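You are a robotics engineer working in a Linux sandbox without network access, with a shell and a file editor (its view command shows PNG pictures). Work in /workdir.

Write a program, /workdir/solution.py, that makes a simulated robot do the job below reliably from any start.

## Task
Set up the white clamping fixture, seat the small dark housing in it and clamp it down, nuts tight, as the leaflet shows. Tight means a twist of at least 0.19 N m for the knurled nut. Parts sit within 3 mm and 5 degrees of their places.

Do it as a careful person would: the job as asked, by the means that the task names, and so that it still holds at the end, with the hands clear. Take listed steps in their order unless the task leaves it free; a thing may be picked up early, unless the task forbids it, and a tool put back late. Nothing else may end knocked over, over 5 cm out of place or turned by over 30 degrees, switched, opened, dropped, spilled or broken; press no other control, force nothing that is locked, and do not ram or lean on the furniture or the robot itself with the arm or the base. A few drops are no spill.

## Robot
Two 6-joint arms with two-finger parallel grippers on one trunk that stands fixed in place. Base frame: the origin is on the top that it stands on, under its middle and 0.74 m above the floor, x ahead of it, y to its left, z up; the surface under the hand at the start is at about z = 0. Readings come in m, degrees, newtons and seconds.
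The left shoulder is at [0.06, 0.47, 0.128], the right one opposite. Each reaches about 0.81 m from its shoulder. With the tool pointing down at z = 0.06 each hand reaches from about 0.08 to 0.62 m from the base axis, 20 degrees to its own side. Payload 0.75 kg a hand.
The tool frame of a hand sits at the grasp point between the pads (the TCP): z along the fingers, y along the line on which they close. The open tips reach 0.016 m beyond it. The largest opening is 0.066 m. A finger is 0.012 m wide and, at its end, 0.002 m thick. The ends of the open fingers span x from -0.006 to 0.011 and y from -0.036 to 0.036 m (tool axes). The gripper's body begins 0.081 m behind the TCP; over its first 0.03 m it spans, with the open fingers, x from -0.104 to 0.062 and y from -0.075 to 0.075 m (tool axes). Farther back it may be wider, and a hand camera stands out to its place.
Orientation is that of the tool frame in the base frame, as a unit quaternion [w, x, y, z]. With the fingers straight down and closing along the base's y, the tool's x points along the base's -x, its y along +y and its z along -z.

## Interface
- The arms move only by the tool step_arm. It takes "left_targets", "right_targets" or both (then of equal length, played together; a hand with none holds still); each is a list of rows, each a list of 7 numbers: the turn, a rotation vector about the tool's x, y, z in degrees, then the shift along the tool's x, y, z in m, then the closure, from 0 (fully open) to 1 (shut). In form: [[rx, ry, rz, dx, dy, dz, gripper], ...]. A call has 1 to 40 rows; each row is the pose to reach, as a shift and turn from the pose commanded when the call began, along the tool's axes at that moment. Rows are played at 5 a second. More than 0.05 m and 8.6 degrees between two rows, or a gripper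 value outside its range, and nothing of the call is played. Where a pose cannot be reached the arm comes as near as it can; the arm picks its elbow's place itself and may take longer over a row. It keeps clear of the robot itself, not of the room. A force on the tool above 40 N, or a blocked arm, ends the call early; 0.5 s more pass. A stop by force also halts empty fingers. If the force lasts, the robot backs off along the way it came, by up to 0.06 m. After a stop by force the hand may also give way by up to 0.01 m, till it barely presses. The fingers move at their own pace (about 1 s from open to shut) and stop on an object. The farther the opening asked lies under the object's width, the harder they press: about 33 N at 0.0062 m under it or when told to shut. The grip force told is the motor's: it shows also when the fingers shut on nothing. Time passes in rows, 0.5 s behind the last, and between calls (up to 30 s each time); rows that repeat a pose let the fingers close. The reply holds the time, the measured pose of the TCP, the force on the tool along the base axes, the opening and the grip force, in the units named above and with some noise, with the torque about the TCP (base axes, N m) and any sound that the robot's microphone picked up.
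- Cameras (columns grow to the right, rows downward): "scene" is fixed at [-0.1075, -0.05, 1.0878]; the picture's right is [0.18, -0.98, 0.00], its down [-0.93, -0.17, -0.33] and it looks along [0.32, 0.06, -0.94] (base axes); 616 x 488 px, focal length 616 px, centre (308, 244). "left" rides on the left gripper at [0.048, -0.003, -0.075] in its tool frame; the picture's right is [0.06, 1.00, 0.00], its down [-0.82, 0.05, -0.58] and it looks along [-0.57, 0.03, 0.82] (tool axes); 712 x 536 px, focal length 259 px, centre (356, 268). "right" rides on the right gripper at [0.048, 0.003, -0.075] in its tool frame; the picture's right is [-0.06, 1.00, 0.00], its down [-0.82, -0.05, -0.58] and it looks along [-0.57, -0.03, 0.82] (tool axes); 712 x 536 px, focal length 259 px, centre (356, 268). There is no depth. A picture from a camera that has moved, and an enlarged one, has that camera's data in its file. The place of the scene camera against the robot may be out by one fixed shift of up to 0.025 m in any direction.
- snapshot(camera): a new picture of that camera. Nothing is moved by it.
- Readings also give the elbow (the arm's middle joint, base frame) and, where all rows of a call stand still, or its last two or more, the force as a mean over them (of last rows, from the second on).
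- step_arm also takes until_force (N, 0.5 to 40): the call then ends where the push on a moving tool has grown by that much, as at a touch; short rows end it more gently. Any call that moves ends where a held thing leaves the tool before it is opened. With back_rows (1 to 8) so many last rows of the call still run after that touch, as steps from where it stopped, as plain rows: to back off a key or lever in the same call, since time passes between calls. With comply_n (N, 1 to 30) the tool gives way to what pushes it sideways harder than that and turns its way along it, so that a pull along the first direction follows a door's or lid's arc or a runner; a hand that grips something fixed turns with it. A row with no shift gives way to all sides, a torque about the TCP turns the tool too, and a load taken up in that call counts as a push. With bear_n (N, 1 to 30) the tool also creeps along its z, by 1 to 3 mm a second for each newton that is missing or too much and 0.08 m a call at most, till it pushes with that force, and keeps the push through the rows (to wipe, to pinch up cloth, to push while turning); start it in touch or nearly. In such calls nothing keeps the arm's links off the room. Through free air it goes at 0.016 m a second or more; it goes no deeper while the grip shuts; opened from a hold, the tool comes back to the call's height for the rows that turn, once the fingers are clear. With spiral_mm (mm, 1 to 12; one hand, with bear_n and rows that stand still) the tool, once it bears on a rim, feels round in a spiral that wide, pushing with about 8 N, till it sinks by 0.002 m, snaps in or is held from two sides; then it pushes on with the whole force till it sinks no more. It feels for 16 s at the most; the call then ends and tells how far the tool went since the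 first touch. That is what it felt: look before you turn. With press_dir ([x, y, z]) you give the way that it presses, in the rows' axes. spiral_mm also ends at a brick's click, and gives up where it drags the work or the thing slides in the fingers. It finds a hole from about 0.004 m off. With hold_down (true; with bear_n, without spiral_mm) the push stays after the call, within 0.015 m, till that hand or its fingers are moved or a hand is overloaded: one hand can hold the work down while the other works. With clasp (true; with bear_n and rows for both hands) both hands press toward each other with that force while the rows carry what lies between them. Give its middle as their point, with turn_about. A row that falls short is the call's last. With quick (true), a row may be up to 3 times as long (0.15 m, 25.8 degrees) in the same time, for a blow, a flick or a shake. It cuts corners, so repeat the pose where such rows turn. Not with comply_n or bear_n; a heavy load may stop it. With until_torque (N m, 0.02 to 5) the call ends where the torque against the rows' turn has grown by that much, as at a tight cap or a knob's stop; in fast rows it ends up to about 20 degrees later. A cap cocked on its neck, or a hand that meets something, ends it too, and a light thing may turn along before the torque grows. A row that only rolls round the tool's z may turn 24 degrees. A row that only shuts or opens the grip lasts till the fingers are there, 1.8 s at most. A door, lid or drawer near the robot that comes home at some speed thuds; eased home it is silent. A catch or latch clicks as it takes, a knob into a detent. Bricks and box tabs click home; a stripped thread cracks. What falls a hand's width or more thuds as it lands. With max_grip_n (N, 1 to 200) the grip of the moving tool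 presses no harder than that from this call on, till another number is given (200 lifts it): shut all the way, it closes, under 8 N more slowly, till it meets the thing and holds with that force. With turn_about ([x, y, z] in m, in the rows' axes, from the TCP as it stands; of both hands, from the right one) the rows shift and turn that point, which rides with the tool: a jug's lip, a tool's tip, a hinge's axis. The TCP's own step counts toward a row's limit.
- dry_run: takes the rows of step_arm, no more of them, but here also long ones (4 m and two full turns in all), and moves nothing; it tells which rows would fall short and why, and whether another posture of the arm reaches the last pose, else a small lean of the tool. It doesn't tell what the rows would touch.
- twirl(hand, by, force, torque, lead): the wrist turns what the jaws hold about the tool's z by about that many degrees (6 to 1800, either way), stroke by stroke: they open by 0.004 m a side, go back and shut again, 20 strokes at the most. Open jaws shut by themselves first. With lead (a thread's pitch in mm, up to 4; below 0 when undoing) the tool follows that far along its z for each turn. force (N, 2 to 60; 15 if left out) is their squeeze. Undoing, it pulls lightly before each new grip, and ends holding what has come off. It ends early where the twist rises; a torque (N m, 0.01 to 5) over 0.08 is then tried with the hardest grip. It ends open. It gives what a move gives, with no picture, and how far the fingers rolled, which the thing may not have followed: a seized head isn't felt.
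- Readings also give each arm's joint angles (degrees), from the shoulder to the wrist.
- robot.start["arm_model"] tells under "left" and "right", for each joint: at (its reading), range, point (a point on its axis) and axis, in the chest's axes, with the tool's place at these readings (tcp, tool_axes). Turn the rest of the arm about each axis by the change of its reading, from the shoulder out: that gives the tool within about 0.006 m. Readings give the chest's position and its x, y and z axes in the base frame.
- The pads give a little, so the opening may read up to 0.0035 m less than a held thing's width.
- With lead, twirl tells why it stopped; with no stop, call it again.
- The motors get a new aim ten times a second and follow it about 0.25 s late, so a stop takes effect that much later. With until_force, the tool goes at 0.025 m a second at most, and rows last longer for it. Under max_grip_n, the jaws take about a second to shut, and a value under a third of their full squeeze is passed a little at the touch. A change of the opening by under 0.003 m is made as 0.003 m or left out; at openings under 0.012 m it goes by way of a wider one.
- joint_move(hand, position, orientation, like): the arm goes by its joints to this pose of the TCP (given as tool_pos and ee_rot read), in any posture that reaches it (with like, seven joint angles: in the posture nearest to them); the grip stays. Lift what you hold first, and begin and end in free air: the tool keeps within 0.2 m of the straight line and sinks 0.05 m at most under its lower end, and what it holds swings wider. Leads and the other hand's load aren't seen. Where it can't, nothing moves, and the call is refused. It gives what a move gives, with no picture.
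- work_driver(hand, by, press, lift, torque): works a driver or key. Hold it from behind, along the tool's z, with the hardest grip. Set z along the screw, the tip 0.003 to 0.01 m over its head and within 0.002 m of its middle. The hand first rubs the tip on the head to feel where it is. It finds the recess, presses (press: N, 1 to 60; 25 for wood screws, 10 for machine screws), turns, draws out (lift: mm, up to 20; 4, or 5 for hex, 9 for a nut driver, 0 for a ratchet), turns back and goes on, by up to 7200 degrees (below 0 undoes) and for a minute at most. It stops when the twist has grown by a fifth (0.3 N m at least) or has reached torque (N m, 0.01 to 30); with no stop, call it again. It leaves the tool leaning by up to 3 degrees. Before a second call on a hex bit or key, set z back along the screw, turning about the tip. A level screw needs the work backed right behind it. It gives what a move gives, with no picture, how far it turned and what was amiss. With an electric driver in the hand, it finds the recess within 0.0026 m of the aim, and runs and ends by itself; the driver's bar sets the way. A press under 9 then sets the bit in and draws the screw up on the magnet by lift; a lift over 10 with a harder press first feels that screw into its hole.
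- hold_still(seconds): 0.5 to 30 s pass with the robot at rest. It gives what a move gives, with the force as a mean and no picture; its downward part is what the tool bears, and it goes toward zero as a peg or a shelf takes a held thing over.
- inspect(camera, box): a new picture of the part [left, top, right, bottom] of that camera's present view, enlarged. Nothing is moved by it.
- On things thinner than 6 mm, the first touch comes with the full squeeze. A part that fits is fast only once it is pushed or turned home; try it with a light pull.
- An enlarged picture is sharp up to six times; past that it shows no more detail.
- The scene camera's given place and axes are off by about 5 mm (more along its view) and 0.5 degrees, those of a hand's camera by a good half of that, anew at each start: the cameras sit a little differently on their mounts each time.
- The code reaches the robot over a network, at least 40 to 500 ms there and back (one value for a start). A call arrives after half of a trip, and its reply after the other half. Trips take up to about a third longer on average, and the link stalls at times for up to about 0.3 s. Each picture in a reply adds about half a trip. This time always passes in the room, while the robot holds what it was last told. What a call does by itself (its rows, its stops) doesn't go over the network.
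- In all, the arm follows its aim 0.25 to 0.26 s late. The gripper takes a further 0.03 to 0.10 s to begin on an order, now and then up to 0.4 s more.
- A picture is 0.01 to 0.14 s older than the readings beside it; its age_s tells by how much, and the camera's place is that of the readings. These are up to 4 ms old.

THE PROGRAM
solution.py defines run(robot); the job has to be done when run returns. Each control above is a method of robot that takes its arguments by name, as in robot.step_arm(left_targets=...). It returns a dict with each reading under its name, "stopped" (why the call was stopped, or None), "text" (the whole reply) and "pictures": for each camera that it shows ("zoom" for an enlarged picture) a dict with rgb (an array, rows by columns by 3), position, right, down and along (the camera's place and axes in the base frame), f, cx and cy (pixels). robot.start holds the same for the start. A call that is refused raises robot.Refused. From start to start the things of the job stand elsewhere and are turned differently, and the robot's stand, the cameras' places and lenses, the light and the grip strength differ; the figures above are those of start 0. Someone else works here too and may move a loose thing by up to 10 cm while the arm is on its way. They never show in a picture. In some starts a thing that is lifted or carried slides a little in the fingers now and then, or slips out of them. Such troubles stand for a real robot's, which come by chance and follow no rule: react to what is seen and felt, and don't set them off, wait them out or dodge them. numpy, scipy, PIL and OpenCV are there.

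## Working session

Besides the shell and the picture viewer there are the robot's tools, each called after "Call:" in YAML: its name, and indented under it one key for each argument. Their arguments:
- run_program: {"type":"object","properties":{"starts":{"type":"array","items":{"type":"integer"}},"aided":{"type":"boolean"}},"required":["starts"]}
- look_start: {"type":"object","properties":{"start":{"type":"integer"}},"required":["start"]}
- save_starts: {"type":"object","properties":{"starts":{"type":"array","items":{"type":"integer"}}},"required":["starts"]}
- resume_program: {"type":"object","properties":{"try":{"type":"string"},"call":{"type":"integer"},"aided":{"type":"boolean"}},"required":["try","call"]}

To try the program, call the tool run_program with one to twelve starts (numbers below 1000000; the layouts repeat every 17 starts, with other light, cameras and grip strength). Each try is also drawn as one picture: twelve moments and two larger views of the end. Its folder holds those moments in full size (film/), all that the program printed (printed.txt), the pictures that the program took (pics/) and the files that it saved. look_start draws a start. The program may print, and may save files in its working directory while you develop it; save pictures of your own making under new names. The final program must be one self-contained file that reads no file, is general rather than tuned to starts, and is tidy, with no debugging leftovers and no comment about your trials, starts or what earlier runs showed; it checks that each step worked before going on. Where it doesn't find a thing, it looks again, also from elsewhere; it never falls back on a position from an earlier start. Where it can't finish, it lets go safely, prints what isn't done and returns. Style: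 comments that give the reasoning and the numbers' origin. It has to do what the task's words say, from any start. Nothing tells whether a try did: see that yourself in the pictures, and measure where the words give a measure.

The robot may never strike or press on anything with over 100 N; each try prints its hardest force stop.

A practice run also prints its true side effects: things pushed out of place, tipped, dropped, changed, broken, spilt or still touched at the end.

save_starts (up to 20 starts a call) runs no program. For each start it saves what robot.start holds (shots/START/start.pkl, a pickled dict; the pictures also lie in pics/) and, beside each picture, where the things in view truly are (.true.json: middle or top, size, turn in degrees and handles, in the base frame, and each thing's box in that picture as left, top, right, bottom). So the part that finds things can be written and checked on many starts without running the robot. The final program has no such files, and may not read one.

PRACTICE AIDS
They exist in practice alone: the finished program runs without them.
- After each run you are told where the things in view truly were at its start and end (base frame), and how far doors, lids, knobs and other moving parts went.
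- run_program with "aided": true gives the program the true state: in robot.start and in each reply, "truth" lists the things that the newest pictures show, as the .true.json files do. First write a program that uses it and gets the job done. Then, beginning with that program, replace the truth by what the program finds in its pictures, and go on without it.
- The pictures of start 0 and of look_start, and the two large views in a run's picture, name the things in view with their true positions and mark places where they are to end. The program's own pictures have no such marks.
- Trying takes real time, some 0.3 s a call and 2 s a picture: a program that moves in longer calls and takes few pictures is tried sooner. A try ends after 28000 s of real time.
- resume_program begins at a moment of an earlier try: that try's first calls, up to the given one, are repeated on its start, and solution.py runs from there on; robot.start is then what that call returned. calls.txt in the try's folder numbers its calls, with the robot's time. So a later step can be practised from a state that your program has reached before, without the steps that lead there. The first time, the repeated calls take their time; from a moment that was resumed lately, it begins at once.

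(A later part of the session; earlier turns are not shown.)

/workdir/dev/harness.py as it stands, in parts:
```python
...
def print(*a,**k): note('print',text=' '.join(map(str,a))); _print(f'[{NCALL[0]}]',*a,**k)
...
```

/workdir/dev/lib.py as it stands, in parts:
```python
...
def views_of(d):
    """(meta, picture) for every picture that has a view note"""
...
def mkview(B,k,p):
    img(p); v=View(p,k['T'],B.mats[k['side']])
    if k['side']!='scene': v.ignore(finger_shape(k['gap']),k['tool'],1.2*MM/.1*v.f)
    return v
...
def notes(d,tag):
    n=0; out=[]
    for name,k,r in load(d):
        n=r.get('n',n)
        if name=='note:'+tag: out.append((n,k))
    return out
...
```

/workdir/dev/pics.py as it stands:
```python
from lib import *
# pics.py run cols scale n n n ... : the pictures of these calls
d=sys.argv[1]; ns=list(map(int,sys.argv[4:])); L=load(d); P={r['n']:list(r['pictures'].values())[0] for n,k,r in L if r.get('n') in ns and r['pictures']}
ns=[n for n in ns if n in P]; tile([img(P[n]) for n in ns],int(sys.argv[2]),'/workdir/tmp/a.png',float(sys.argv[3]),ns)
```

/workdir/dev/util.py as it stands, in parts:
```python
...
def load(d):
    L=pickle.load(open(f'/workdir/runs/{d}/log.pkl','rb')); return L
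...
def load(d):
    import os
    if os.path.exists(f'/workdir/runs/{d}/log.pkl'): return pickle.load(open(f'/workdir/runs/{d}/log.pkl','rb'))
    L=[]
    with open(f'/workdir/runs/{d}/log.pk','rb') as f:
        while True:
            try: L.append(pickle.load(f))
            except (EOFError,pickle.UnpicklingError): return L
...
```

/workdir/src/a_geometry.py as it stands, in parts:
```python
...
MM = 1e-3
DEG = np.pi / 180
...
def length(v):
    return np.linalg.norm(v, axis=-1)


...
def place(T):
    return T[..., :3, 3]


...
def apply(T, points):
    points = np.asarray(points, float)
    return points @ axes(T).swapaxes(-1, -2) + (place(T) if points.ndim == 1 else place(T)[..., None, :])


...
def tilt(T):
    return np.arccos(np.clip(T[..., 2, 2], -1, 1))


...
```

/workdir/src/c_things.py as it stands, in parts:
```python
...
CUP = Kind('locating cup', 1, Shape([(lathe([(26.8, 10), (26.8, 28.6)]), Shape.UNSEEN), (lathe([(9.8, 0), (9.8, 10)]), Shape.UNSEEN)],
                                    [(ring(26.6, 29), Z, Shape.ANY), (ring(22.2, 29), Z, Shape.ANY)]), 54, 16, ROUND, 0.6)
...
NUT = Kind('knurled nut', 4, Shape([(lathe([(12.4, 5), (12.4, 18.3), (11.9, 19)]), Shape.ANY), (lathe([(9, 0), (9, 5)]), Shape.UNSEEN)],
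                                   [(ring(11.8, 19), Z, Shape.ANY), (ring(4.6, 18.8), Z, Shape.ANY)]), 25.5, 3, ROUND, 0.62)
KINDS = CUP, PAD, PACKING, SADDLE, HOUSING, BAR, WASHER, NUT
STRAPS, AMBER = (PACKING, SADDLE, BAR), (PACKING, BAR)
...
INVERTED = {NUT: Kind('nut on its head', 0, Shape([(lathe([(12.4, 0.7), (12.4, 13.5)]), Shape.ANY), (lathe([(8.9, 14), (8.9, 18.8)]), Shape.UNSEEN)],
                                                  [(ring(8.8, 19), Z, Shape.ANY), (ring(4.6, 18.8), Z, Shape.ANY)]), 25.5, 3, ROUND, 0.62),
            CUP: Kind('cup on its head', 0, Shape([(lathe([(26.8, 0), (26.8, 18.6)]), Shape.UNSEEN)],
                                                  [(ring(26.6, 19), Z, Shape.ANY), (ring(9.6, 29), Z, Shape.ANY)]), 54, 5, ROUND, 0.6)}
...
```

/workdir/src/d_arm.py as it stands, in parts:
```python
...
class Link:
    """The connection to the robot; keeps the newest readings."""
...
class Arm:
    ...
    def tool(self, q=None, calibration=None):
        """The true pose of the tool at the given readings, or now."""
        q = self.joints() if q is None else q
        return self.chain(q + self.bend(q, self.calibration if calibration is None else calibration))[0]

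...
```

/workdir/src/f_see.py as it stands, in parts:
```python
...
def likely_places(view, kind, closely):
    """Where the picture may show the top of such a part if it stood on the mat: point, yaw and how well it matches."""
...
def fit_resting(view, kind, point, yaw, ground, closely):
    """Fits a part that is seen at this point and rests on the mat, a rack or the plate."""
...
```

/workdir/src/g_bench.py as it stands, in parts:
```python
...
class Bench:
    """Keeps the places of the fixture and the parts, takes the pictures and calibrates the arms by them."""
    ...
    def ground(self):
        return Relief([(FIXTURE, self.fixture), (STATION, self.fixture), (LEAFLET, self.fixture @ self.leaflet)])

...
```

```bash
cd /workdir/dev; python pics.py 034_start1026 3 0.7 194 195 203 207 209 213; cat t53.py | head -40; sed -n 195,215p ../runs/034_start1026/calls.txt | cut -c1-220
```

```text
from lib import *
d=sys.argv[1]; a,b=map(int,sys.argv[2:4]); w=sys.argv[4]; L=load(d); B=None
n=0;last=None
for name,k,r in L:
    n=r.get('n',n)
    if not a<=n<=b: continue
    if r.get('truth'):
        s=[(*[round(x*1e3) for x in t['centre']],round(t['yaw']),[round(x*1e3) for x in t['size']]) for t in r['truth'] if w in t['name']]
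        if s!=last and s: print(n,s)
        last=s or last
    if name=='note:view' and k['side']!='scene': tool=k['tool']
    if name=='note:load': T=tool@k['after']; print(n,'   load at',(place(T)/MM).round(),'tilt %.0f'%(tilt(T)/DEG),'slant %.0f'%(slant(tool)/DEG),'side %.0f'%(np.arcsin(tool[2,1])/DEG), 'tip',(apply(tool,TIP)/MM).round())
    if name=='note:pick': T=k['after']; print(n,'   pick at',(place(T)/MM).round(),'tilt %.0f'%(tilt(T)/DEG))
    if name=='note:grip': T=k['got']; print(n,'   grip tip',(apply(T,TIP)/MM).round(),'side %.0f'%(np.arcsin(T[2,1])/DEG),k['gap'])
195 374.6 s snapshot
196 376.6 s step_arm
197 377.8 s step_arm
198 379.0 s step_arm
199 380.2 s step_arm
200 381.4 s step_arm
201 382.6 s step_arm
202 384.8 s step_arm
203 384.9 s inspect
204 387.9 s step_arm
205 389.4 s step_arm
206 392.0 s step_arm
207 393.4 s step_arm
208 393.4 s snapshot
209 393.9 s inspect
210 401.4 s step_arm
211 402.1 s step_arm
212 402.2 s snapshot
213 402.5 s inspect
214 403.5 s step_arm
215 405.2 s step_arm
```

View /workdir/tmp/a.png

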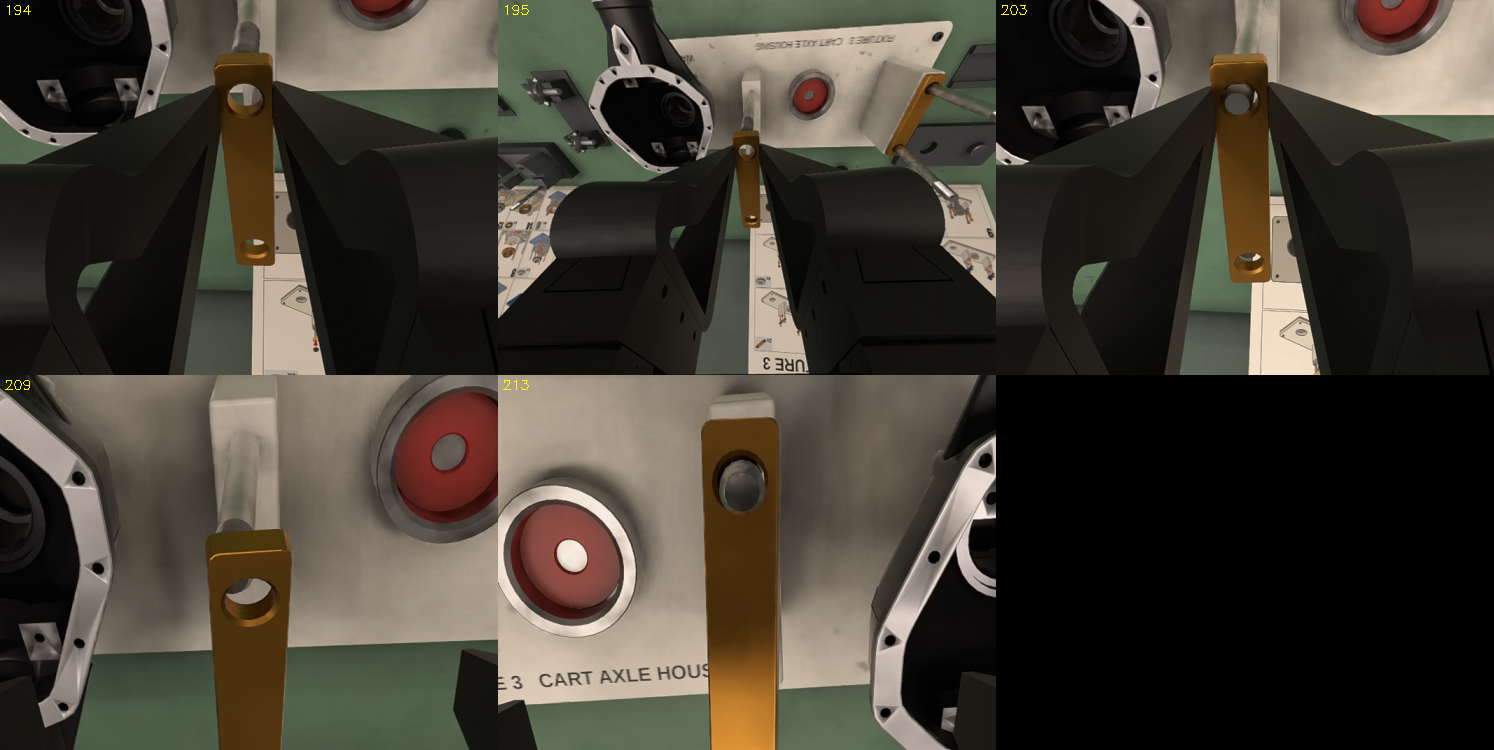

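```bash
cd /workdir/dev; cat lib.py | head -80; ls ../runs | grep -E '^03[0-4]' | tr '\n' ' '
```

```text
import sys; sys.path.insert(0,'/workdir/dev')
from util import *
import types, glob, json, time
def note(*a,**k): pass
def checkpoint(*a,**k): pass
for f in sorted(glob.glob('/workdir/src/*.py')): exec(compile(open(f).read(),f,'exec'))
np.set_printoptions(suppress=True,linewidth=170,precision=3)
def shot(s):
    st=pickle.load(open(f'/workdir/shots/{s}/start.pkl','rb')); T={}
    for c in ('scene','left','right'):
        for t in json.load(open(f'/workdir/shots/{s}/pics/000_{c}.true.json'))['things']: T[(t['name'],tuple(t['centre']))]=t
    return st,list(T.values())
def draw(v,shape,T,im=None,col=(0,255,0),sp=4):
    im=v.rgb.copy() if im is None else im
    for u in shape.edge_points(v,T,sp)[1]: cv2.circle(im,tuple(np.round(u*16).astype(int)),10,col,-1,cv2.LINE_AA,4)
    return im
def views_of(d):
    """(meta, picture) for every picture that has a view note"""
    L=load(d); out=[]; last=None
    for n,k,r in L:
        if r['pictures'] and n!='start': last=list(r['pictures'].values())[0]; last['truth']=r.get('truth'); last['n']=r.get('n')
        if n=='note:view': out.append((k,last))
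    st=L[0][2]
    for p in st['pictures'].values(): img(p)
    return L,st,out
def mkview(B,k,p):
    img(p); v=View(p,k['T'],B.mats[k['side']])
    if k['side']!='scene': v.ignore(finger_shape(k['gap']),k['tool'],1.2*MM/.1*v.f)
    return v
TRUTH={'locating cup':CUP,'nose pad':PAD,'small axle housing':HOUSING,'brass packing piece':PACKING,'vee saddle':SADDLE,'clamp bar':BAR,'thick washer':WASHER,'knurled nut':NUT}
def true_pose(t):
    k=TRUTH[t['name']]; yaw=t['yaw']+(90 if k in (PACKING,SADDLE,BAR) else 0)
    return pose(rot(Z,yaw*DEG),np.array(t['centre'])-[0,0,k.height/2])
def anchored(run,s):
    """views of a stage-1 run with cameras anchored at the true fixture"""
    import os
    c=f'/workdir/tmp/anch_{run}_{s}.pkl'
    L,st,V=views_of(f'{run}_start{s}'); B=Bench(Link(types.SimpleNamespace(start=st))); tr=shot(s%17)[1]
    F=pose(p=np.array([t for t in tr if t['name']=='nose pad'][0]['centre'])*[1,1,0]+[-.08,-.257,0]); B.fixture=F
    vs=[mkview(B,*x) for x in V[2:]]
    if os.path.exists(c): Ts=pickle.load(open(c,'rb'))
    else:
        T=F@inverse(find_fixture(vs[0],F).T)@vs[0].T
        for v in vs[:10]: v.T=T
        f=fit_shape(FIXTURE,vs[1:10],F,[.02]*6,(8,5,3,2)); T=F@inverse(f.T)@T
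        Ts=[T]*10+[F@inverse(find_fixture(v,F).T)@v.T for v in vs[10:]]; pickle.dump(Ts,open(c,'wb'))
    for v,T in zip(vs,Ts): v.T=T
    return B,vs,tr
def view_at(d,ns):
    L,st,V=views_of(d); B=Bench(Link(types.SimpleNamespace(start=st)))
    out={p['n']:(mkview(B,k,p),k,p.get('truth')) for k,p in V if p['n'] in ns}
    return [out[n] for n in ns]
def notes(d,tag):
    n=0; out=[]
    for name,k,r in load(d):
        n=r.get('n',n)
        if name=='note:'+tag: out.append((n,k))
    return out
def state(d,n):
    import zlib,io
    L=load(d); st=L[0][2]
    for p in st['pictures'].values(): img(p)
    link=Link(types.SimpleNamespace(start=st)); link.state=[r for nm,k,r in L if r.get('n',0)<=n and 'left_tool_pos' in r][-1]
    class U(pickle.Unpickler):
        def find_class(self,m,nm): return globals()[nm] if nm in('Job','Bench','Arm','Part') else super().find_class(m,nm)
        def persistent_load(self,i):
            return {'kind':lambda:[k for k in KINDS if k.name==i[1]][0],'seat':lambda:SEATS[i[1]],'link':lambda:link,'class':lambda:globals()[i[1]]}[i[0]]()
    return U(io.BytesIO(zlib.decompress(open(f'/workdir/runs/{d}/state_{n}.pz','rb').read()))).load()
030_start1018 030_start17 030_start35 030_start42 031_start1001 031_start1006 032_start1006 033_start51 033_start52 033_start53 033_start54 033_start55 033_start56 033_start57 033_start58 033_start59 033_start60 033_start61 033_start62 034_start1020 034_start1021 034_start1022 034_start1023 034_start1024 034_start1025 034_start1026 034_start1027 
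```

```bash
cd /workdir/dev; cat > t81.py <<'EOF'
from lib import *
import os
rows=[]
for d in sorted(os.listdir('/workdir/runs')):
    if not d[:3] in sys.argv[1:] or not os.path.exists(f'/workdir/runs/{d}/log.pk'): continue
    L=load(d); n=0; ent=None; ld=None
    for name,k,r in L:
        n=r.get('n',n)
        if name=='note:view' and k['side']!='scene': tool=k['tool']
        if name=='note:enter': 
            if ent is not None and ld is not None: rows.append((d,en,ent['kind'],ent['short']/MM,*ld,np.nan,np.nan))
            ent=k; ld=None; en=n
        if name=='note:load' and ent is not None and ld is None and n==en+1:
            kind=[x for x in KINDS if x.name==k['kind']][0]
            ends=np.array([(29,0,0),(-29,0,0)])*MM if kind in STRAPS else np.zeros((1,3))
            a=apply(tool@k['after'],ends)[:,2]; b=place(tool@k['before'])[2]
            ld=((a.max()-b)/MM,(a.min()-b)/MM,tilt(tool@k['after'])/DEG,k['support'])
        if name=='note:seated':
            rows.append((d,en,ent['kind'],ent['short']/MM,*(ld or (np.nan,)*4),k['short']/MM,k['force'][2])); ent=None
pickle.dump(rows,open('/workdir/tmp/enter.pk','wb'))
EOF
time python t81.py 030 031 032 033 034; python - <<'EOF'
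import pickle,numpy as np
rows=pickle.load(open('/workdir/tmp/enter.pk','rb'))
for kind in sorted({r[2] for r in rows}):
    R=[r for r in rows if r[2]==kind]; A=np.array([r[3:] for r in R],float)
    hi=A[:,0]+A[:,1]
    print(kind,len(R),'high end pct',np.nanpercentile(hi,[0,10,50,90,97,100]).round(1),'seated short',np.nanpercentile(A[:,5],[0,50,90,97,100]).round(1),'F',np.nanpercentile(A[:,6],[0,50,90,97,100]).round(1))
    for i in np.argsort(-np.nan_to_num(hi,nan=-9))[:5]: print('    ',R[i][:2],A[i].round(1))
    i=np.nanargmax(A[:,5]); print('    S',R[i][:2],A[i].round(1))
EOF
```

```text
clamp bar 36 high end pct [-6.2 -4.6 -2.8 -0.8 -0.6 -0.4] seated short [-2.3  1.1  2.1  9.4 13.9] F [-3.4  0.9  3.7  7.4  9.1]
     ('033_start58', 384) [-1.4  1.  -0.4  2.1  0.9  0.6  0.5]
     ('033_start60', 295) [-1.6  1.  -0.4  1.5  0.9  1.  -0.7]
     ('033_start56', 361) [-1.3  0.6 -0.6  1.7  0.9  1.5  1. ]
     ('034_start1024', 394) [-1.4  0.6 -0.5  1.2  0.9  1.3 -0.2]
     ('033_start51', 339) [-2.3  1.5 -0.9  2.5  1.   1.7  1.1]
    S ('033_start59', 316) [-1.6 -0.1 -1.5  1.6  0.9 13.9  9.1]
housing 18 high end pct [-4.  -3.5 -2.7 -1.3 -0.9 -0.8] seated short [-2.  -0.8 -0.2  0.   0.1] F [-5.9 -4.  -1.8 -1.7 -1.7]
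     ('034_start1023', 398) [-0.8 -0.  -0.   0.8  0.8 -0.9 -1.9]
     ('034_start1025', 447) [-0.6 -0.4 -0.4  0.4  0.8 -0.3 -3.9]
     ('034_start1027', 327) [-1.6  0.1  0.1  0.7  0.8 -1.  -3.3]
     ('034_start1024', 264) [-1.4 -0.2 -0.2  0.9  0.8 -0.1 -3.8]
     ('033_start62', 286) [-2.2  0.1  0.1  0.8  0.8 -0.6 -4. ]
    S ('033_start57', 286) [-3.1  0.3  0.3  1.   0.8  0.1 -3.3]
knurled nut 67 high end pct [-4.5 -3.2 -1.8  1.7  2.6  3.3] seated short [0.7 3.9 5.  5.3 6. ] F [-3.9  5.6  8.5 10.7 10.9]
     ('033_start57', 595) [-3.   6.3  6.3  6.8  0.9  3.3  5.6]
     ('034_start1022', 739) [-1.6  4.6  4.6  4.   0.9  4.7  4. ]
     ('033_start56', 624) [-2.4  5.   5.   4.6  0.9  3.9  6.2]
     ('034_start1021', 815) [-2.4  4.7  4.7  4.9  0.9  3.9  6.5]
     ('033_start51', 702) [-1.2  3.3  3.3  3.5  0.9  5.1  6.3]
    S ('034_start1020', 875) [-0.3  0.2  0.2  3.7  0.8  6.   5.8]
locating cup 20 high end pct [-3.8 -3.5 -3.2 -2.3 -2.  -1.8] seated short [-0.6  0.3  1.   2.   2.7] F [-3.6 -1.6  2.   2.5  2.7]
     ('033_start58', 88) [-1.8 -0.  -0.   1.   0.8 -0.6  1.9]
     ('033_start59', 61) [-2.2  0.1  0.1  0.8  0.9  0.2 -1.8]
     ('033_start56', 77) [-2.4  0.   0.   1.2  0.9  0.2 -2.1]
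     ('034_start1027', 97) [-3.9  1.3  1.3  2.8  0.9  2.7 -3. ]
     ('034_start1020', 96) [-2.7  0.   0.   1.1  1.   0.3 -2.7]
    S ('034_start1027', 97) [-3.9  1.3  1.3  2.8  0.9  2.7 -3. ]
nose pad 19 high end pct [nan nan nan nan nan nan] seated short [-0.9  1.   1.3  1.5  1.7] F [-0.9  0.2  1.6  3.2  3.6]
     ('033_start51', 124) [-2.6  nan  nan  nan  nan  0.9  0.2]
     ('033_start53', 123) [-2.2  nan  nan  nan  nan  1.3  0.2]
     ('033_start54', 111) [-1.8  nan  nan  nan  nan  1.7  0.2]
     ('033_start55', 105) [-2.8  nan  nan  nan  nan  0.7 -0.3]
     ('033_start56', 120) [-3.4  nan  nan  nan  nan  0.1 -0.2]
    S ('033_start54', 111) [-1.8  nan  nan  nan  nan  1.7  0.2]
packing piece 38 high end pct [-11.   -4.9  -2.9  -0.    1.5   3.1] seated short [-3.1 -0.4  1.5  2.6 13.5] F [-1.6  0.4  2.4  5.  18.4]
     ('034_start1026', 202) [-2.3  5.4  1.   5.2  0.9 13.5 18.4]
     ('033_start62', 193) [-1.9  3.4 -1.3  4.7  0.9 -0.2 -1.4]
     ('034_start1027', 235) [-2.5  3.  -0.2  3.3  0.9 -0.1  0.2]
     ('033_start55', 154) [-0.6  0.9 -0.4  1.6  0.9  1.5  0.4]
     ('033_start60', 193) [-3.1  3.  -0.4  3.9  1.  -1.4 -1. ]
    S ('034_start1026', 202) [-2.3  5.4  1.   5.2  0.9 13.5 18.4]
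thick washer 72 high end pct [-5.5 -4.8 -3.  -1.1  0.1  2.7] seated short [-3.1 -0.   1.2  2.   2.2] F [-3.1  0.4  2.1  2.6  5.6]
     ('034_start1024', 445) [-0.6  3.2  3.2  4.5  0.9 -1.6  2.1]
     ('033_start62', 463) [-2.7  3.6  3.6  6.6  0.9  1.1  2.7]
     ('034_start1027', 542) [-2.5  2.7  2.7  7.9  0.9 -0.9 -3.1]
     ('034_start1027', 569) [-0.6  0.3  0.3  0.8  0.9 -1.2  1.2]
     ('033_start51', 366) [-2.5  2.1  2.1  8.6  0.8 -2.6  0.1]
    S ('033_start55', 470) [-3.3  0.4  0.4  1.7  0.8  2.2  2.2]
vee saddle 36 high end pct [-5.6 -4.  -2.6 -1.2 -0.5 -0.4] seated short [-1.6 -0.   1.4  2.1  2.9] F [-2.3  0.4  3.8  4.5  5.1]
     ('033_start59', 197) [-0.8  0.3 -0.5  1.2  0.8  1.1 -1.3]
     ('034_start1021', 257) [-1.3  0.9  0.5  1.6  0.7  0.   0.3]
     ('034_start1027', 298) [-1.7  0.6 -0.6  1.3  0.8 -0.1 -0.1]
     ('033_start55', 218) [-3.4  2.1 -0.   2.3  0.7 -1.6  0.3]
     ('034_start1025', 355) [-5.3  4.  -1.3  5.5  0.8 -0.8  2.4]
    S ('033_start56', 249) [-4.   0.3 -0.5  1.5  0.6  2.9  1.1]
real	0m14.686s
user	0m5.650s
sys	0m2.358s
numpy/lib/_nanfunctions_impl.py:1406: RuntimeWarning: All-NaN slice encountered
  return _nanquantile_unchecked(
```

```bash
cd /workdir/dev; python show.py 033_start59 305 330 pick grip load plan aim enter lower trim confirm seated print | cut -c1-260; sed -n 1,309p ../src/d_arm.py
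```

```text
305 trim (0.01)(-0.95,-0.22)
306 lower short=-0.65 F=0.0
307 grip clamp bar off (-0.3,0.3,0.1)(0.8,1.8,-0.4) gap 13.3 F 33.0 [-0.2, -0.9, -1.3]
310 load clamp bar change (1.3,-0.7,0.2)(-0.3,-0.7,0.4) sup 0.93 gap 13.3
310 plan clamp bar right cost 1.6 relay 2.6 slant 11
312 load clamp bar change (0.1,1.1,0.2)(0.1,-0.1,0.1) sup 0.89 gap 13.3
313 aim clamp bar local (0.0,0.0,-0.0)(-0.2,-0.5,0.4) sup 0.96 n 280
314 trim (0.10)(-0.18,-1.11)
315 trim (-0.11)(-0.17,-0.08)
316 lower short=1.866 F=-0.9
316 enter clamp bar short -1.6 off (-1.3,1.5,0.2)(-0.2,-0.8,23.4) F [-1.3, -0.7, -0.9]
317 load clamp bar change (-0.5,-0.2,0.1)(-0.1,0.0,0.8) sup 0.87 gap 13.3
318 seated clamp bar short 13.9 off (1.4,-1.6,-0.3)(0.5,0.2,14.9) F [0.1, -0.8, 9.1]
323 confirm clamp bar sup 0.84 err (-0.5,-3.3,0.2)(0.1,0.0,1.2) n 303
325 pick thick washer moved (0.3,-0.2,0.1)(-0.5,-0.7,1.1) at (280,87,1) slant 7
327 pick thick washer moved (0.0,0.1,-1.7)(0.1,-0.4,-0.7) at (280,86,0) slant 6
328 trim (0.15)(-1.48,1.39)
329 trim (0.06)(-0.06,0.71)
330 trim (0.05)(-0.00,0.32)


# ---------------------------------------------------------------- one arm

class Link:
    """The connection to the robot; keeps the newest readings."""

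    def __init__(self, robot):
        self.robot, self.state = robot, robot.start

    def call(self, name, **arguments):
        try:
            reply = getattr(self.robot, name)(**arguments)
        except self.robot.Refused as refusal:
            raise Trouble(f'{name} was refused: {refusal}') from None
        if 'left_tool_pos' in reply:
            self.state = reply
        return reply

    def picture(self, camera, box=None):
        if box is None:
            return self.call('snapshot', camera=camera)['pictures'][camera]
        return self.call('inspect', camera=camera, box=[int(round(v)) for v in box])['pictures']['zoom']


def camera_pose(picture):
    left, _, right = np.linalg.svd(np.c_[picture['right'], picture['down'], picture['along']])
    return pose(left @ right, picture['position'])


class Arm:
    """Kinematics, calibration and motion of one arm.

    Joint vectors are in rad, in the order waist, shoulder, elbow, roll, pitch, spin, with the left
    arm's mirrored joints counted like the right one's. Link sizes are those of arm_model.
    """
    UPPER = np.array([0.05955, 0, 0.3])
    FOREARM = 0.3
    HAND = 0.1997
    OPENING = 0.066
    TOUCH = 3.5  # N; at rest the joints' friction shows less than this in the upward force
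    BUMP = 14  # N; and less than this in any direction
    # Calibration: joint offsets, sag of shoulder and elbow per N m, turn and shift of the camera on its mount.
    SPREAD = np.r_[[2 * DEG] * 6, 0.03 * DEG, 0.15 * DEG, [0.3 * DEG] * 3, [3 * MM] * 3]

    def __init__(self, link, side):
        self.link, self.side = link, side
        self.outward = 1 if side == 'left' else -1
        self.sign = np.array([-1, 1, 1, -1, 1, -1]) if side == 'left' else np.ones(6)
        # A little inside the joints' ranges. The elbow is straight at 11 degrees, the wrist's axes line up at
        # pitch 0, and the robot won't turn a waist more than 77 degrees toward its trunk.
        self.low = np.array([-75.5 if side == 'left' else -120, -95, 20, -100, 15, -168]) * DEG
        self.high = np.array([120 if side == 'left' else 75.5, 68, 166, 100, 122, 168]) * DEG
        start = link.robot.start
        self.shoulder = np.round(np.array(start['arm_model'][side]['point'][1]) + start['chest position'], 3)
        self.aim = self.joints()
        self.aim_known = False
        self.closure = 0.0
        self.mount = inverse(self.chain(self.aim)[0]) @ camera_pose(start['pictures'][side])
        self.mount[:3, 3] = np.array([47.6, -2.9 * self.outward, -75.4]) * MM
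        self.lens = start['pictures'][side]
        self.calibration = np.zeros(len(self.SPREAD))
        self.tips_seen = None  # the point between the fingertips, in the camera's frame
        self.bias = np.zeros(6)
        self.part = None

    # -- kinematics

    def chain(self, q):
        """Tool pose, a point on each joint's axis, and the axes."""
        waist = rot(Z, q[..., 0])
        upper = waist @ rot(Y, q[..., 1])
        fore = upper @ rot(Y, q[..., 2])
        rolled = fore @ rot(Z, q[..., 3])
        tool = rolled @ rot(Y, q[..., 4]) @ rot(Z, q[..., 5])
        elbow = self.shoulder + upper @ self.UPPER
        wrist = elbow + self.FOREARM * fore[..., 2]
        return (pose(tool, wrist + self.HAND * tool[..., 2]), [self.shoulder, self.shoulder, elbow, wrist, wrist, wrist],
                [Z, waist[..., 1], waist[..., 1], fore[..., 2], rolled[..., 1], tool[..., 2]])

    def jacobian(self, q, point=(0, 0, 0)):
        """Turn of the tool and shift of a point on it, for each joint."""
        T, points, joint_axes = self.chain(q)
        return np.hstack([joint_axes, np.cross(joint_axes, apply(T, point) - points)]).T

    @staticmethod
    def weight(q):
        """The links' moments about shoulder and elbow, in N m."""
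        at_elbow = 3.5 * np.sin(q[..., 1] + q[..., 2])
        return at_elbow + 6.2 * np.sin(q[..., 1] + 11.2 * DEG), at_elbow

    def bend(self, q, calibration):
        """What the true joints differ from the readings: fixed offsets, and sag under the links' weight."""
        sag = np.zeros_like(q)
        sag[..., 1:3] = np.stack(self.weight(q), -1) * calibration[6:8]
        return calibration[:6] + sag

    def tool(self, q=None, calibration=None):
        """The true pose of the tool at the given readings, or now."""
        q = self.joints() if q is None else q
        return self.chain(q + self.bend(q, self.calibration if calibration is None else calibration))[0]

    def camera_on_tool(self, calibration=None):
        return nudged(self.mount, (self.calibration if calibration is None else calibration)[8:])

    def solve(self, T):
        """The readings at which the tool truly has this pose (elbow up). See ease for whether it can."""
        wrist = place(T) - self.HAND * T[..., :3, 2] - self.shoulder
        upper, crank = length(self.UPPER), np.arctan2(self.UPPER[0], self.UPPER[2])
        fold = np.arccos(np.clip((length(wrist) ** 2 - upper ** 2 - self.FOREARM ** 2) / (2 * upper * self.FOREARM), -1, 1))
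        waist = np.arctan2(wrist[..., 1], wrist[..., 0])
        shoulder = (np.arctan2(length(wrist[..., :2]), wrist[..., 2]) - crank
                    - np.arctan2(self.FOREARM * np.sin(fold), upper + self.FOREARM * np.cos(fold)))
        rest = (rot(Z, waist) @ rot(Y, shoulder + fold + crank)).swapaxes(-1, -2) @ axes(T)
        q = np.stack([waist, shoulder, fold + crank, np.arctan2(rest[..., 1, 2], rest[..., 0, 2]),
                      tilt(rest), np.arctan2(rest[..., 2, 1], -rest[..., 2, 0])], -1)
        return q - self.bend(q, self.calibration)

    def ease(self, q):
        """1 or more where all joints are comfortably far from their ends, below zero where the pose is out of reach."""
        return np.minimum((q - self.low) / [5, 8, 22, 12, 12, 15], (self.high - q) / [5, 6, 12, 12, 8, 15]).min(-1) / DEG

    def guarded(self, q, hand):
        """Whether the robot would refuse these readings because points of the hand come too near the arm's foot or the pole.

        The guard's sizes were mapped with dry_run. It goes by the readings, not by where the hand truly is.
        """
        points = apply(self.chain(q)[0], hand)
        x, y, z = np.moveaxis(points, -1, 0)
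        return ((length((points - self.shoulder)[..., :2]) < 0.117) & (z < 0.087)
                | (np.hypot(x, y) < 0.054) & (z < 0.07) | (np.hypot(x + 0.39 * z, y) < 0.046)).any(-1)

    def within(self, q):
        return np.clip(q, self.low - 0.5 * DEG, self.high + 0.5 * DEG)

    def stretch(self, T):
        """Readings for a stack of poses. To get to a place that is too far, the tool leans outward as much as it has to."""
        q = self.solve(T)
        far = q[:, 2] < self.low[2]
        if far.any():
            across = unit(np.cross(place(T[far]) - self.shoulder, Z))
            lean = np.zeros(far.sum())
            for step in 20 * DEG / 2 ** np.arange(10):
                q[far] = self.solve(pose(rot(across, lean) @ axes(T[far]), place(T[far])))
                lean = np.clip(lean + np.where(q[far, 2] < self.low[2], step, -step), 0, None)
        return self.within(q)

    def straight(self, T, start=None):
        """Joint readings along the straight line to a pose, as near as the joints' ranges allow."""
        start = self.tool() if start is None else start
        move = difference(T, start)
        count = 1 + int(max(length(move[3:]) / 0.01, length(move[:3]) / (3 * DEG)))
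        return self.stretch(nudged(start, np.outer(np.arange(1, count + 1) / count, move)))

    @staticmethod
    def swing(start, end):
        """Joint readings along the straight line in joint space."""
        return np.linspace(start, end, 2 + int((np.abs(end - start) * [3, 3, 2, 1, 1, 0.5]).max() / (4 * DEG)))[1:]

    # -- readings

    def read(self, name):
        return self.link.state[f'{self.side}_{name}']

    def joints(self):
        """The joint readings (0.1 degree steps), refined by the finer reading of the tool's place."""
        q = np.array(self.read('joint angles'))[[0, 1, 3, 4, 5, 6]] * self.sign * DEG
        told = pose(from_quaternion(self.read('ee_rot')), self.read('tool_pos'))
        weight = 1 / np.r_[[0.04 * DEG] * 3, [0.1 * MM] * 3]
        A = np.vstack([self.jacobian(q) * weight[:, None], np.eye(6) / (0.03 * DEG)])
        return q + np.linalg.lstsq(A, np.r_[difference(told, self.chain(q)[0]) * weight, np.zeros(6)], rcond=None)[0]

    @property
    def gap(self):
        return self.read('finger_gap')

    @property
    def twist(self):
        """The torque against a clockwise turn of the tool."""
        return -self.tool()[:3, 2] @ self.read('moment')

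    # -- motion

    def play(self, aims, gap=None, **options):
        """Plays joint aims, one a row, with the fingers asked to this gap, or one for each. Returns why it stopped, or None."""
        closures = np.full(len(aims), self.closure if gap is None else np.clip(1 - np.array(gap) / self.OPENING, 0, 1))
        aims = np.vstack([self.aim, aims])
        moves = difference(self.chain(aims[1:])[0], self.chain(aims[:-1])[0])
        # A row may go 0.05 m and 8.6 degrees, or 24 degrees if the wrist alone spins.
        pieces = np.where(np.diff(aims[:, :5], axis=0).any(1), np.maximum(length(moves[:, :3]) / (8 * DEG), length(moves[:, 3:]) / 0.046),
                          np.abs(np.diff(aims[:, 5])) / (23.5 * DEG)).astype(int) + 1
        aims = np.vstack([np.linspace(a, b, n + 1)[1:] for a, b, n in zip(aims, aims[1:], pieces)])
        closures = np.repeat(closures, pieces)
        for first in range(0, len(aims), 40):
            chunk = slice(first, first + 40)
            steps = inverse(self.chain(self.aim)[0]) @ self.chain(aims[chunk])[0]
            rows = np.c_[rotvec(axes(steps)) / DEG, place(steps), closures[chunk]].round(6)
            reply = self.link.call('step_arm', **{f'{self.side}_targets': rows.tolist()}, **options)
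            self.aim, self.closure = aims[chunk][-1], closures[chunk][-1]
            short = [str(text) for key, text in reply.items() if key.startswith(f'{self.side} hand')]
            if reply['stopped'] or short:
                self.lose_aim()
                return reply['stopped'] or short[0]
        return None

    def spun(self, angle):
        """The present aim with the wrist's spin at this angle."""
        return np.r_[self.aim[:5], angle]

    def lose_aim(self):
        """Rows count from the commanded pose. After a stop that pose is only known to be near the readings."""
        self.aim, self.aim_known, self.bias = self.joints(), False, np.zeros(6)

    def renew_aim(self):
        """In free air, joint_move gives the arm a commanded pose that is known exactly."""
        if not self.aim_known:
            T = self.chain(self.aim)[0]
            self.link.call('joint_move', hand=self.side, position=place(T).tolist(), orientation=to_quaternion(axes(T)))
            self.aim_known, self.bias = True, np.zeros(6)

    def droop(self, q):
        """The part of the links' weight that the motors leave to their springs, as an angle to aim higher by."""
        at_shoulder, at_elbow = self.weight(q)
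        droop = np.zeros_like(q)
        droop[..., 1], droop[..., 2] = 0.55 - 0.17 * at_shoulder - 0.16 * at_elbow, 1.19 - 0.49 * at_elbow
        return droop * DEG

    def band(self, q):
        """How far friction leaves each joint behind its aim. At waist and shoulder it grows with the arm's reach."""
        reach = length(self.chain(q)[1][3][..., :2] - self.shoulder[:2])
        return (np.array([0.16, 0.12, 0.45, 0.13, 0.11, 0.25]) + np.multiply.outer(reach, [0.3, 1.25, 0, 0, 0, 0])) * DEG

    def pace(self, path, step, turn):
        """Resamples a joint path into rows of at most this length and turn, slowing toward both ends."""
        poses = self.chain(path)[0]
        moves = difference(poses[1:], poses[:-1])
        run = np.r_[0, np.cumsum(np.maximum(length(moves[:, 3:]) / step, length(moves[:, :3]) / turn) + 1e-9)]
        speeds = np.ones(1)
        while speeds.sum() < run[-1]:
            k = np.arange(len(speeds) + 1)
            speeds = np.minimum(1, np.minimum(0.5 * (k + 1), 0.15 * 2.0 ** np.minimum(k[::-1], 5)))
        at = np.cumsum(speeds) / speeds.sum() * run[-1]
        return np.array([np.interp(at, run, joint) for joint in path.T]).T

    def follow(self, path, step=0.035, turn=6.5 * DEG, gap=None, free=True):
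        """Moves through these joint readings, each aim leading by the joint's lag. Returns why it stopped, or None.

        free: nothing is touched on the way, so what is left over at the end can be learnt from.
        """
        start = anchor = self.joints()
        rows = self.pace(np.vstack([start, path]), step, turn)
        way, travel, lead, aims = np.zeros(6), np.zeros(6), self.aim - start, []
        for q, band, droop in zip(rows, self.band(rows), self.droop(rows)):
            moving = np.abs(q - anchor) > 0.04 * DEG
            travel = np.where(moving, np.where(np.sign(q - anchor) == way, travel, 0) + np.abs(q - anchor), travel)
            way = np.where(moving, np.sign(q - anchor), way)
            anchor = np.where(moving, q, anchor)
            lead = np.where(way != 0, self.bias + droop + way * band, lead)
            aims.append(np.clip(q + lead, self.low - 1.3 * DEG, self.high + 1.3 * DEG))
        # An aim that stays ahead makes its joint creep on, so most of that lead is taken back on arrival.
        stopped = self.play(aims + [aims[-1], aims[-1] - 0.7 * way * band], gap)
        if free and not stopped:
            missed = np.clip(rows[-1] - self.joints(), -DEG, DEG)
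            note('lag', side=self.side, lead=self.aim - self.joints(), held=self.part and self.part.kind.name, q=rows[-1], missed=missed, way=way, travel=travel, bias=self.bias, band=band, known=self.aim_known, step=step)  # DEV
            self.bias = self.bias + 0.6 * missed * (travel > 0.5 * DEG)
        return stopped

    def line(self, T, step=0.02, **options):
        return self.follow(self.straight(T), step, **options)

    def lower(self, point, z, tolerance):
        """Lowers a point of the tool by a few mm to this level, or till it meets something.

        Waist and elbow rest, as their friction would throw it off its line. Where the shoulder stops short with
        nothing under the tool, its aim is put further ahead.
        """
        T, moving = self.tool(), [1, 3, 4, 5]
        T = raised(T, z - apply(T, point)[2])
        for _ in range(4):
            q = self.joints()
            for _ in range(2):
                error = np.r_[difference(T, self.tool(q))[2], apply(T, point) - apply(self.tool(q), point)]
                q[moving] += np.linalg.solve(self.jacobian(q, point)[2:, moving], error)
            if self.ease(q) < 0 or length(difference(self.tool(q), T)[:3]) > 4 * DEG:
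                q = self.straight(T)[-1]
            stopped = self.follow([q], 0.004, free=False)
            note('lower', short=(apply(self.tool(), point)[2] - z) / MM, F=self.read('contact_force')[2])  # DEV
            if stopped or apply(self.tool(), point)[2] < z + tolerance or self.read('contact_force')[2] > self.TOUCH:
                return stopped
            self.bias[1] += min((q - self.joints())[1], 0.35 * DEG)
        return None

    def trim(self, T, point, tolerance):
        """Brings a point of the tool over where it is at pose T. The wrist alone does it: its friction costs least."""
        for _ in range(5):
            q = self.joints()
            error = np.r_[difference(T, self.tool(q))[2], (apply(T, point) - apply(self.tool(q), point))[:2]]
            note('trim', error=error)  # DEV
            if length(error[1:]) < tolerance and abs(error[0]) < tolerance / 0.04:
                break
            scale = np.array([0.04, 1, 1])  # a turn counts as much as it moves the end of a strap
            A = np.vstack([self.jacobian(q, point)[2:5, 3:] * scale[:, None], 0.008 * np.eye(3)])
            q[3:] += np.clip(np.linalg.lstsq(A, np.r_[error * scale, 0, 0, 0], rcond=None)[0], -2 * DEG, 2 * DEG)
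            if self.follow([self.within(q)], free=False) or length(self.read('contact_force')) > self.BUMP:
                break
            self.bias[3:] += 0.5 * np.clip(q - self.joints(), -0.4 * DEG, 0.4 * DEG)[3:]

    def grip(self, gap):
        return self.play([self.aim], gap)
```

```bash
cd /workdir/dev; cat > t82.py <<'EOF'
from lib import *
import os
from multiprocessing import Pool
def one(d):
    out=[]
    L,st,V=views_of(d); B=Bench(Link(types.SimpleNamespace(start=st)))
    sur=[k for n,k in notes(d,'stock')]
    if not sur: return out
    B.fixture=sur[-1]['fixture']; g=B.ground(); Vn={p['n']:(k,p) for k,p in V}
    for n,k in notes(d,'pick'):
        kind={'knurled nut':NUT,'locating cup':CUP}.get(k['kind'])
        if kind is None or n not in Vn: continue
        v=mkview(B,*Vn[n]); res=[]
        for kd in (kind,INVERTED[kind]):
            best=(0,0)
            for point,yaw,match in likely_places(v,kd,True):
                fit=fit_resting(v,kd,point,yaw,g,True)
                if length((place(fit.T)-place(k['after']))[:2])<0.025: best=max(best,(round(fit.support,2),round(float(match),2)))
            res.append(best)
        out.append((d,n,k['kind'],round(tilt(k['after'])/DEG),*res))
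    return out
ds=[d for d in sorted(os.listdir('/workdir/runs')) if d[:3] in sys.argv[1:] and os.path.exists(f'/workdir/runs/{d}/log.pk')]
with Pool(2) as p: R=sum(p.map(one,ds),[])
pickle.dump(R,open('/workdir/tmp/inv.pk','wb'))
for kind in ('knurled nut','locating cup'):
    S=[r for r in R if r[2]==kind]; print(kind,len(S),np.percentile([r[5][0] for r in S],[10,50,75,90]))
    for r in sorted(S,key=lambda r:-r[5][0])[:28 if 'nut' in kind else 10]: print(r)
EOF
time python t82.py 033 034
```

```text
knurled nut 148 [0.    0.    0.305 0.653]
('034_start1023', 1169, 'knurled nut', 3, (np.float64(0.96), 0.79), (np.float64(0.98), 0.64))
('034_start1022', 872, 'knurled nut', 179, (np.float64(0.72), 0.62), (np.float64(0.95), 0.57))
('034_start1027', 822, 'knurled nut', 2, (np.float64(0.82), 0.74), (np.float64(0.93), 0.59))
('034_start1022', 868, 'knurled nut', 6, (np.float64(0.71), 0.62), (np.float64(0.9), 0.52))
('034_start1027', 820, 'knurled nut', 2, (np.float64(0.8), 0.68), (np.float64(0.89), 0.57))
('034_start1022', 870, 'knurled nut', 178, (np.float64(0.79), 0.6), (np.float64(0.86), 0.69))
('034_start1023', 973, 'knurled nut', 1, (np.float64(0.94), 0.75), (np.float64(0.84), 0.32))
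('033_start59', 576, 'knurled nut', 2, (np.float64(0.93), 0.8), (np.float64(0.78), 0.32))
('034_start1021', 695, 'knurled nut', 1, (np.float64(0.89), 0.78), (np.float64(0.77), 0.37))
('033_start62', 662, 'knurled nut', 1, (np.float64(0.91), 0.77), (np.float64(0.76), 0.35))
('033_start58', 760, 'knurled nut', 1, (np.float64(0.9), 0.77), (np.float64(0.74), 0.32))
('033_start60', 527, 'knurled nut', 1, (np.float64(0.93), 0.73), (np.float64(0.73), 0.31))
('034_start1020', 770, 'knurled nut', 1, (np.float64(0.89), 0.9), (np.float64(0.71), 0.37))
('033_start51', 665, 'knurled nut', 5, (np.float64(0.99), 0.85), (np.float64(0.68), 0.35))
('033_start54', 515, 'knurled nut', 1, (np.float64(0.91), 0.79), (np.float64(0.66), 0.33))
('033_start60', 566, 'knurled nut', 1, (np.float64(0.97), 0.83), (np.float64(0.65), 0.35))
('033_start61', 515, 'knurled nut', 0, (np.float64(1.0), 0.9), (np.float64(0.65), 0.34))
('033_start62', 597, 'knurled nut', 1, (np.float64(0.91), 0.8), (np.float64(0.65), 0.32))
('034_start1023', 883, 'knurled nut', 1, (np.float64(0.99), 0.88), (np.float64(0.64), 0.35))
('033_start51', 669, 'knurled nut', 5, (np.float64(0.98), 0.86), (np.float64(0.6), 0.34))
('033_start55', 643, 'knurled nut', 7, (np.float64(0.97), 0.86), (np.float64(0.6), 0.32))
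('033_start60', 638, 'knurled nut', 2, (np.float64(0.83), 0.83), (np.float64(0.6), 0.39))
('033_start51', 667, 'knurled nut', 8, (np.float64(0.94), 0.83), (np.float64(0.58), 0.36))
('034_start1020', 835, 'knurled nut', 5, (np.float64(0.98), 0.86), (np.float64(0.58), 0.34))
('033_start54', 631, 'knurled nut', 2, (np.float64(0.76), 0.84), (np.float64(0.57), 0.34))
('033_start55', 641, 'knurled nut', 8, (np.float64(0.96), 0.84), (np.float64(0.56), 0.34))
('034_start1020', 839, 'knurled nut', 6, (np.float64(0.99), 0.85), (np.float64(0.56), 0.33))
('034_start1020', 837, 'knurled nut', 8, (np.float64(0.92), 0.84), (np.float64(0.54), 0.32))
locating cup 42 [0.27 0.31 0.35 0.39]
('034_start1023', 68, 'locating cup', 180, (np.float64(0.55), 0.39), (np.float64(0.89), 0.95))
('034_start1023', 70, 'locating cup', 180, (np.float64(0.55), 0.36), (np.float64(0.87), 0.94))
('034_start1022', 68, 'locating cup', 179, (np.float64(0.56), 0.43), (np.float64(0.85), 0.96))
('033_start54', 43, 'locating cup', 0, (np.float64(1.0), 0.9), (np.float64(0.39), 0.73))
('033_start56', 43, 'locating cup', 0, (np.float64(1.0), 0.76), (np.float64(0.39), 0.75))
('033_start59', 46, 'locating cup', 1, (np.float64(0.83), 0.79), (np.float64(0.39), 0.69))
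('033_start51', 43, 'locating cup', 0, (np.float64(0.91), 0.69), (np.float64(0.38), 0.69))
('034_start1023', 86, 'locating cup', 90, (np.float64(0.3), 0.38), (np.float64(0.38), 0.46))
('034_start1020', 65, 'locating cup', 0, (np.float64(0.92), 0.73), (np.float64(0.36), 0.73))
('034_start1022', 84, 'locating cup', 90, (np.float64(0.31), 0.34), (np.float64(0.36), 0.51))
real	0m32.811s
user	0m45.433s
sys	0m5.915s
```

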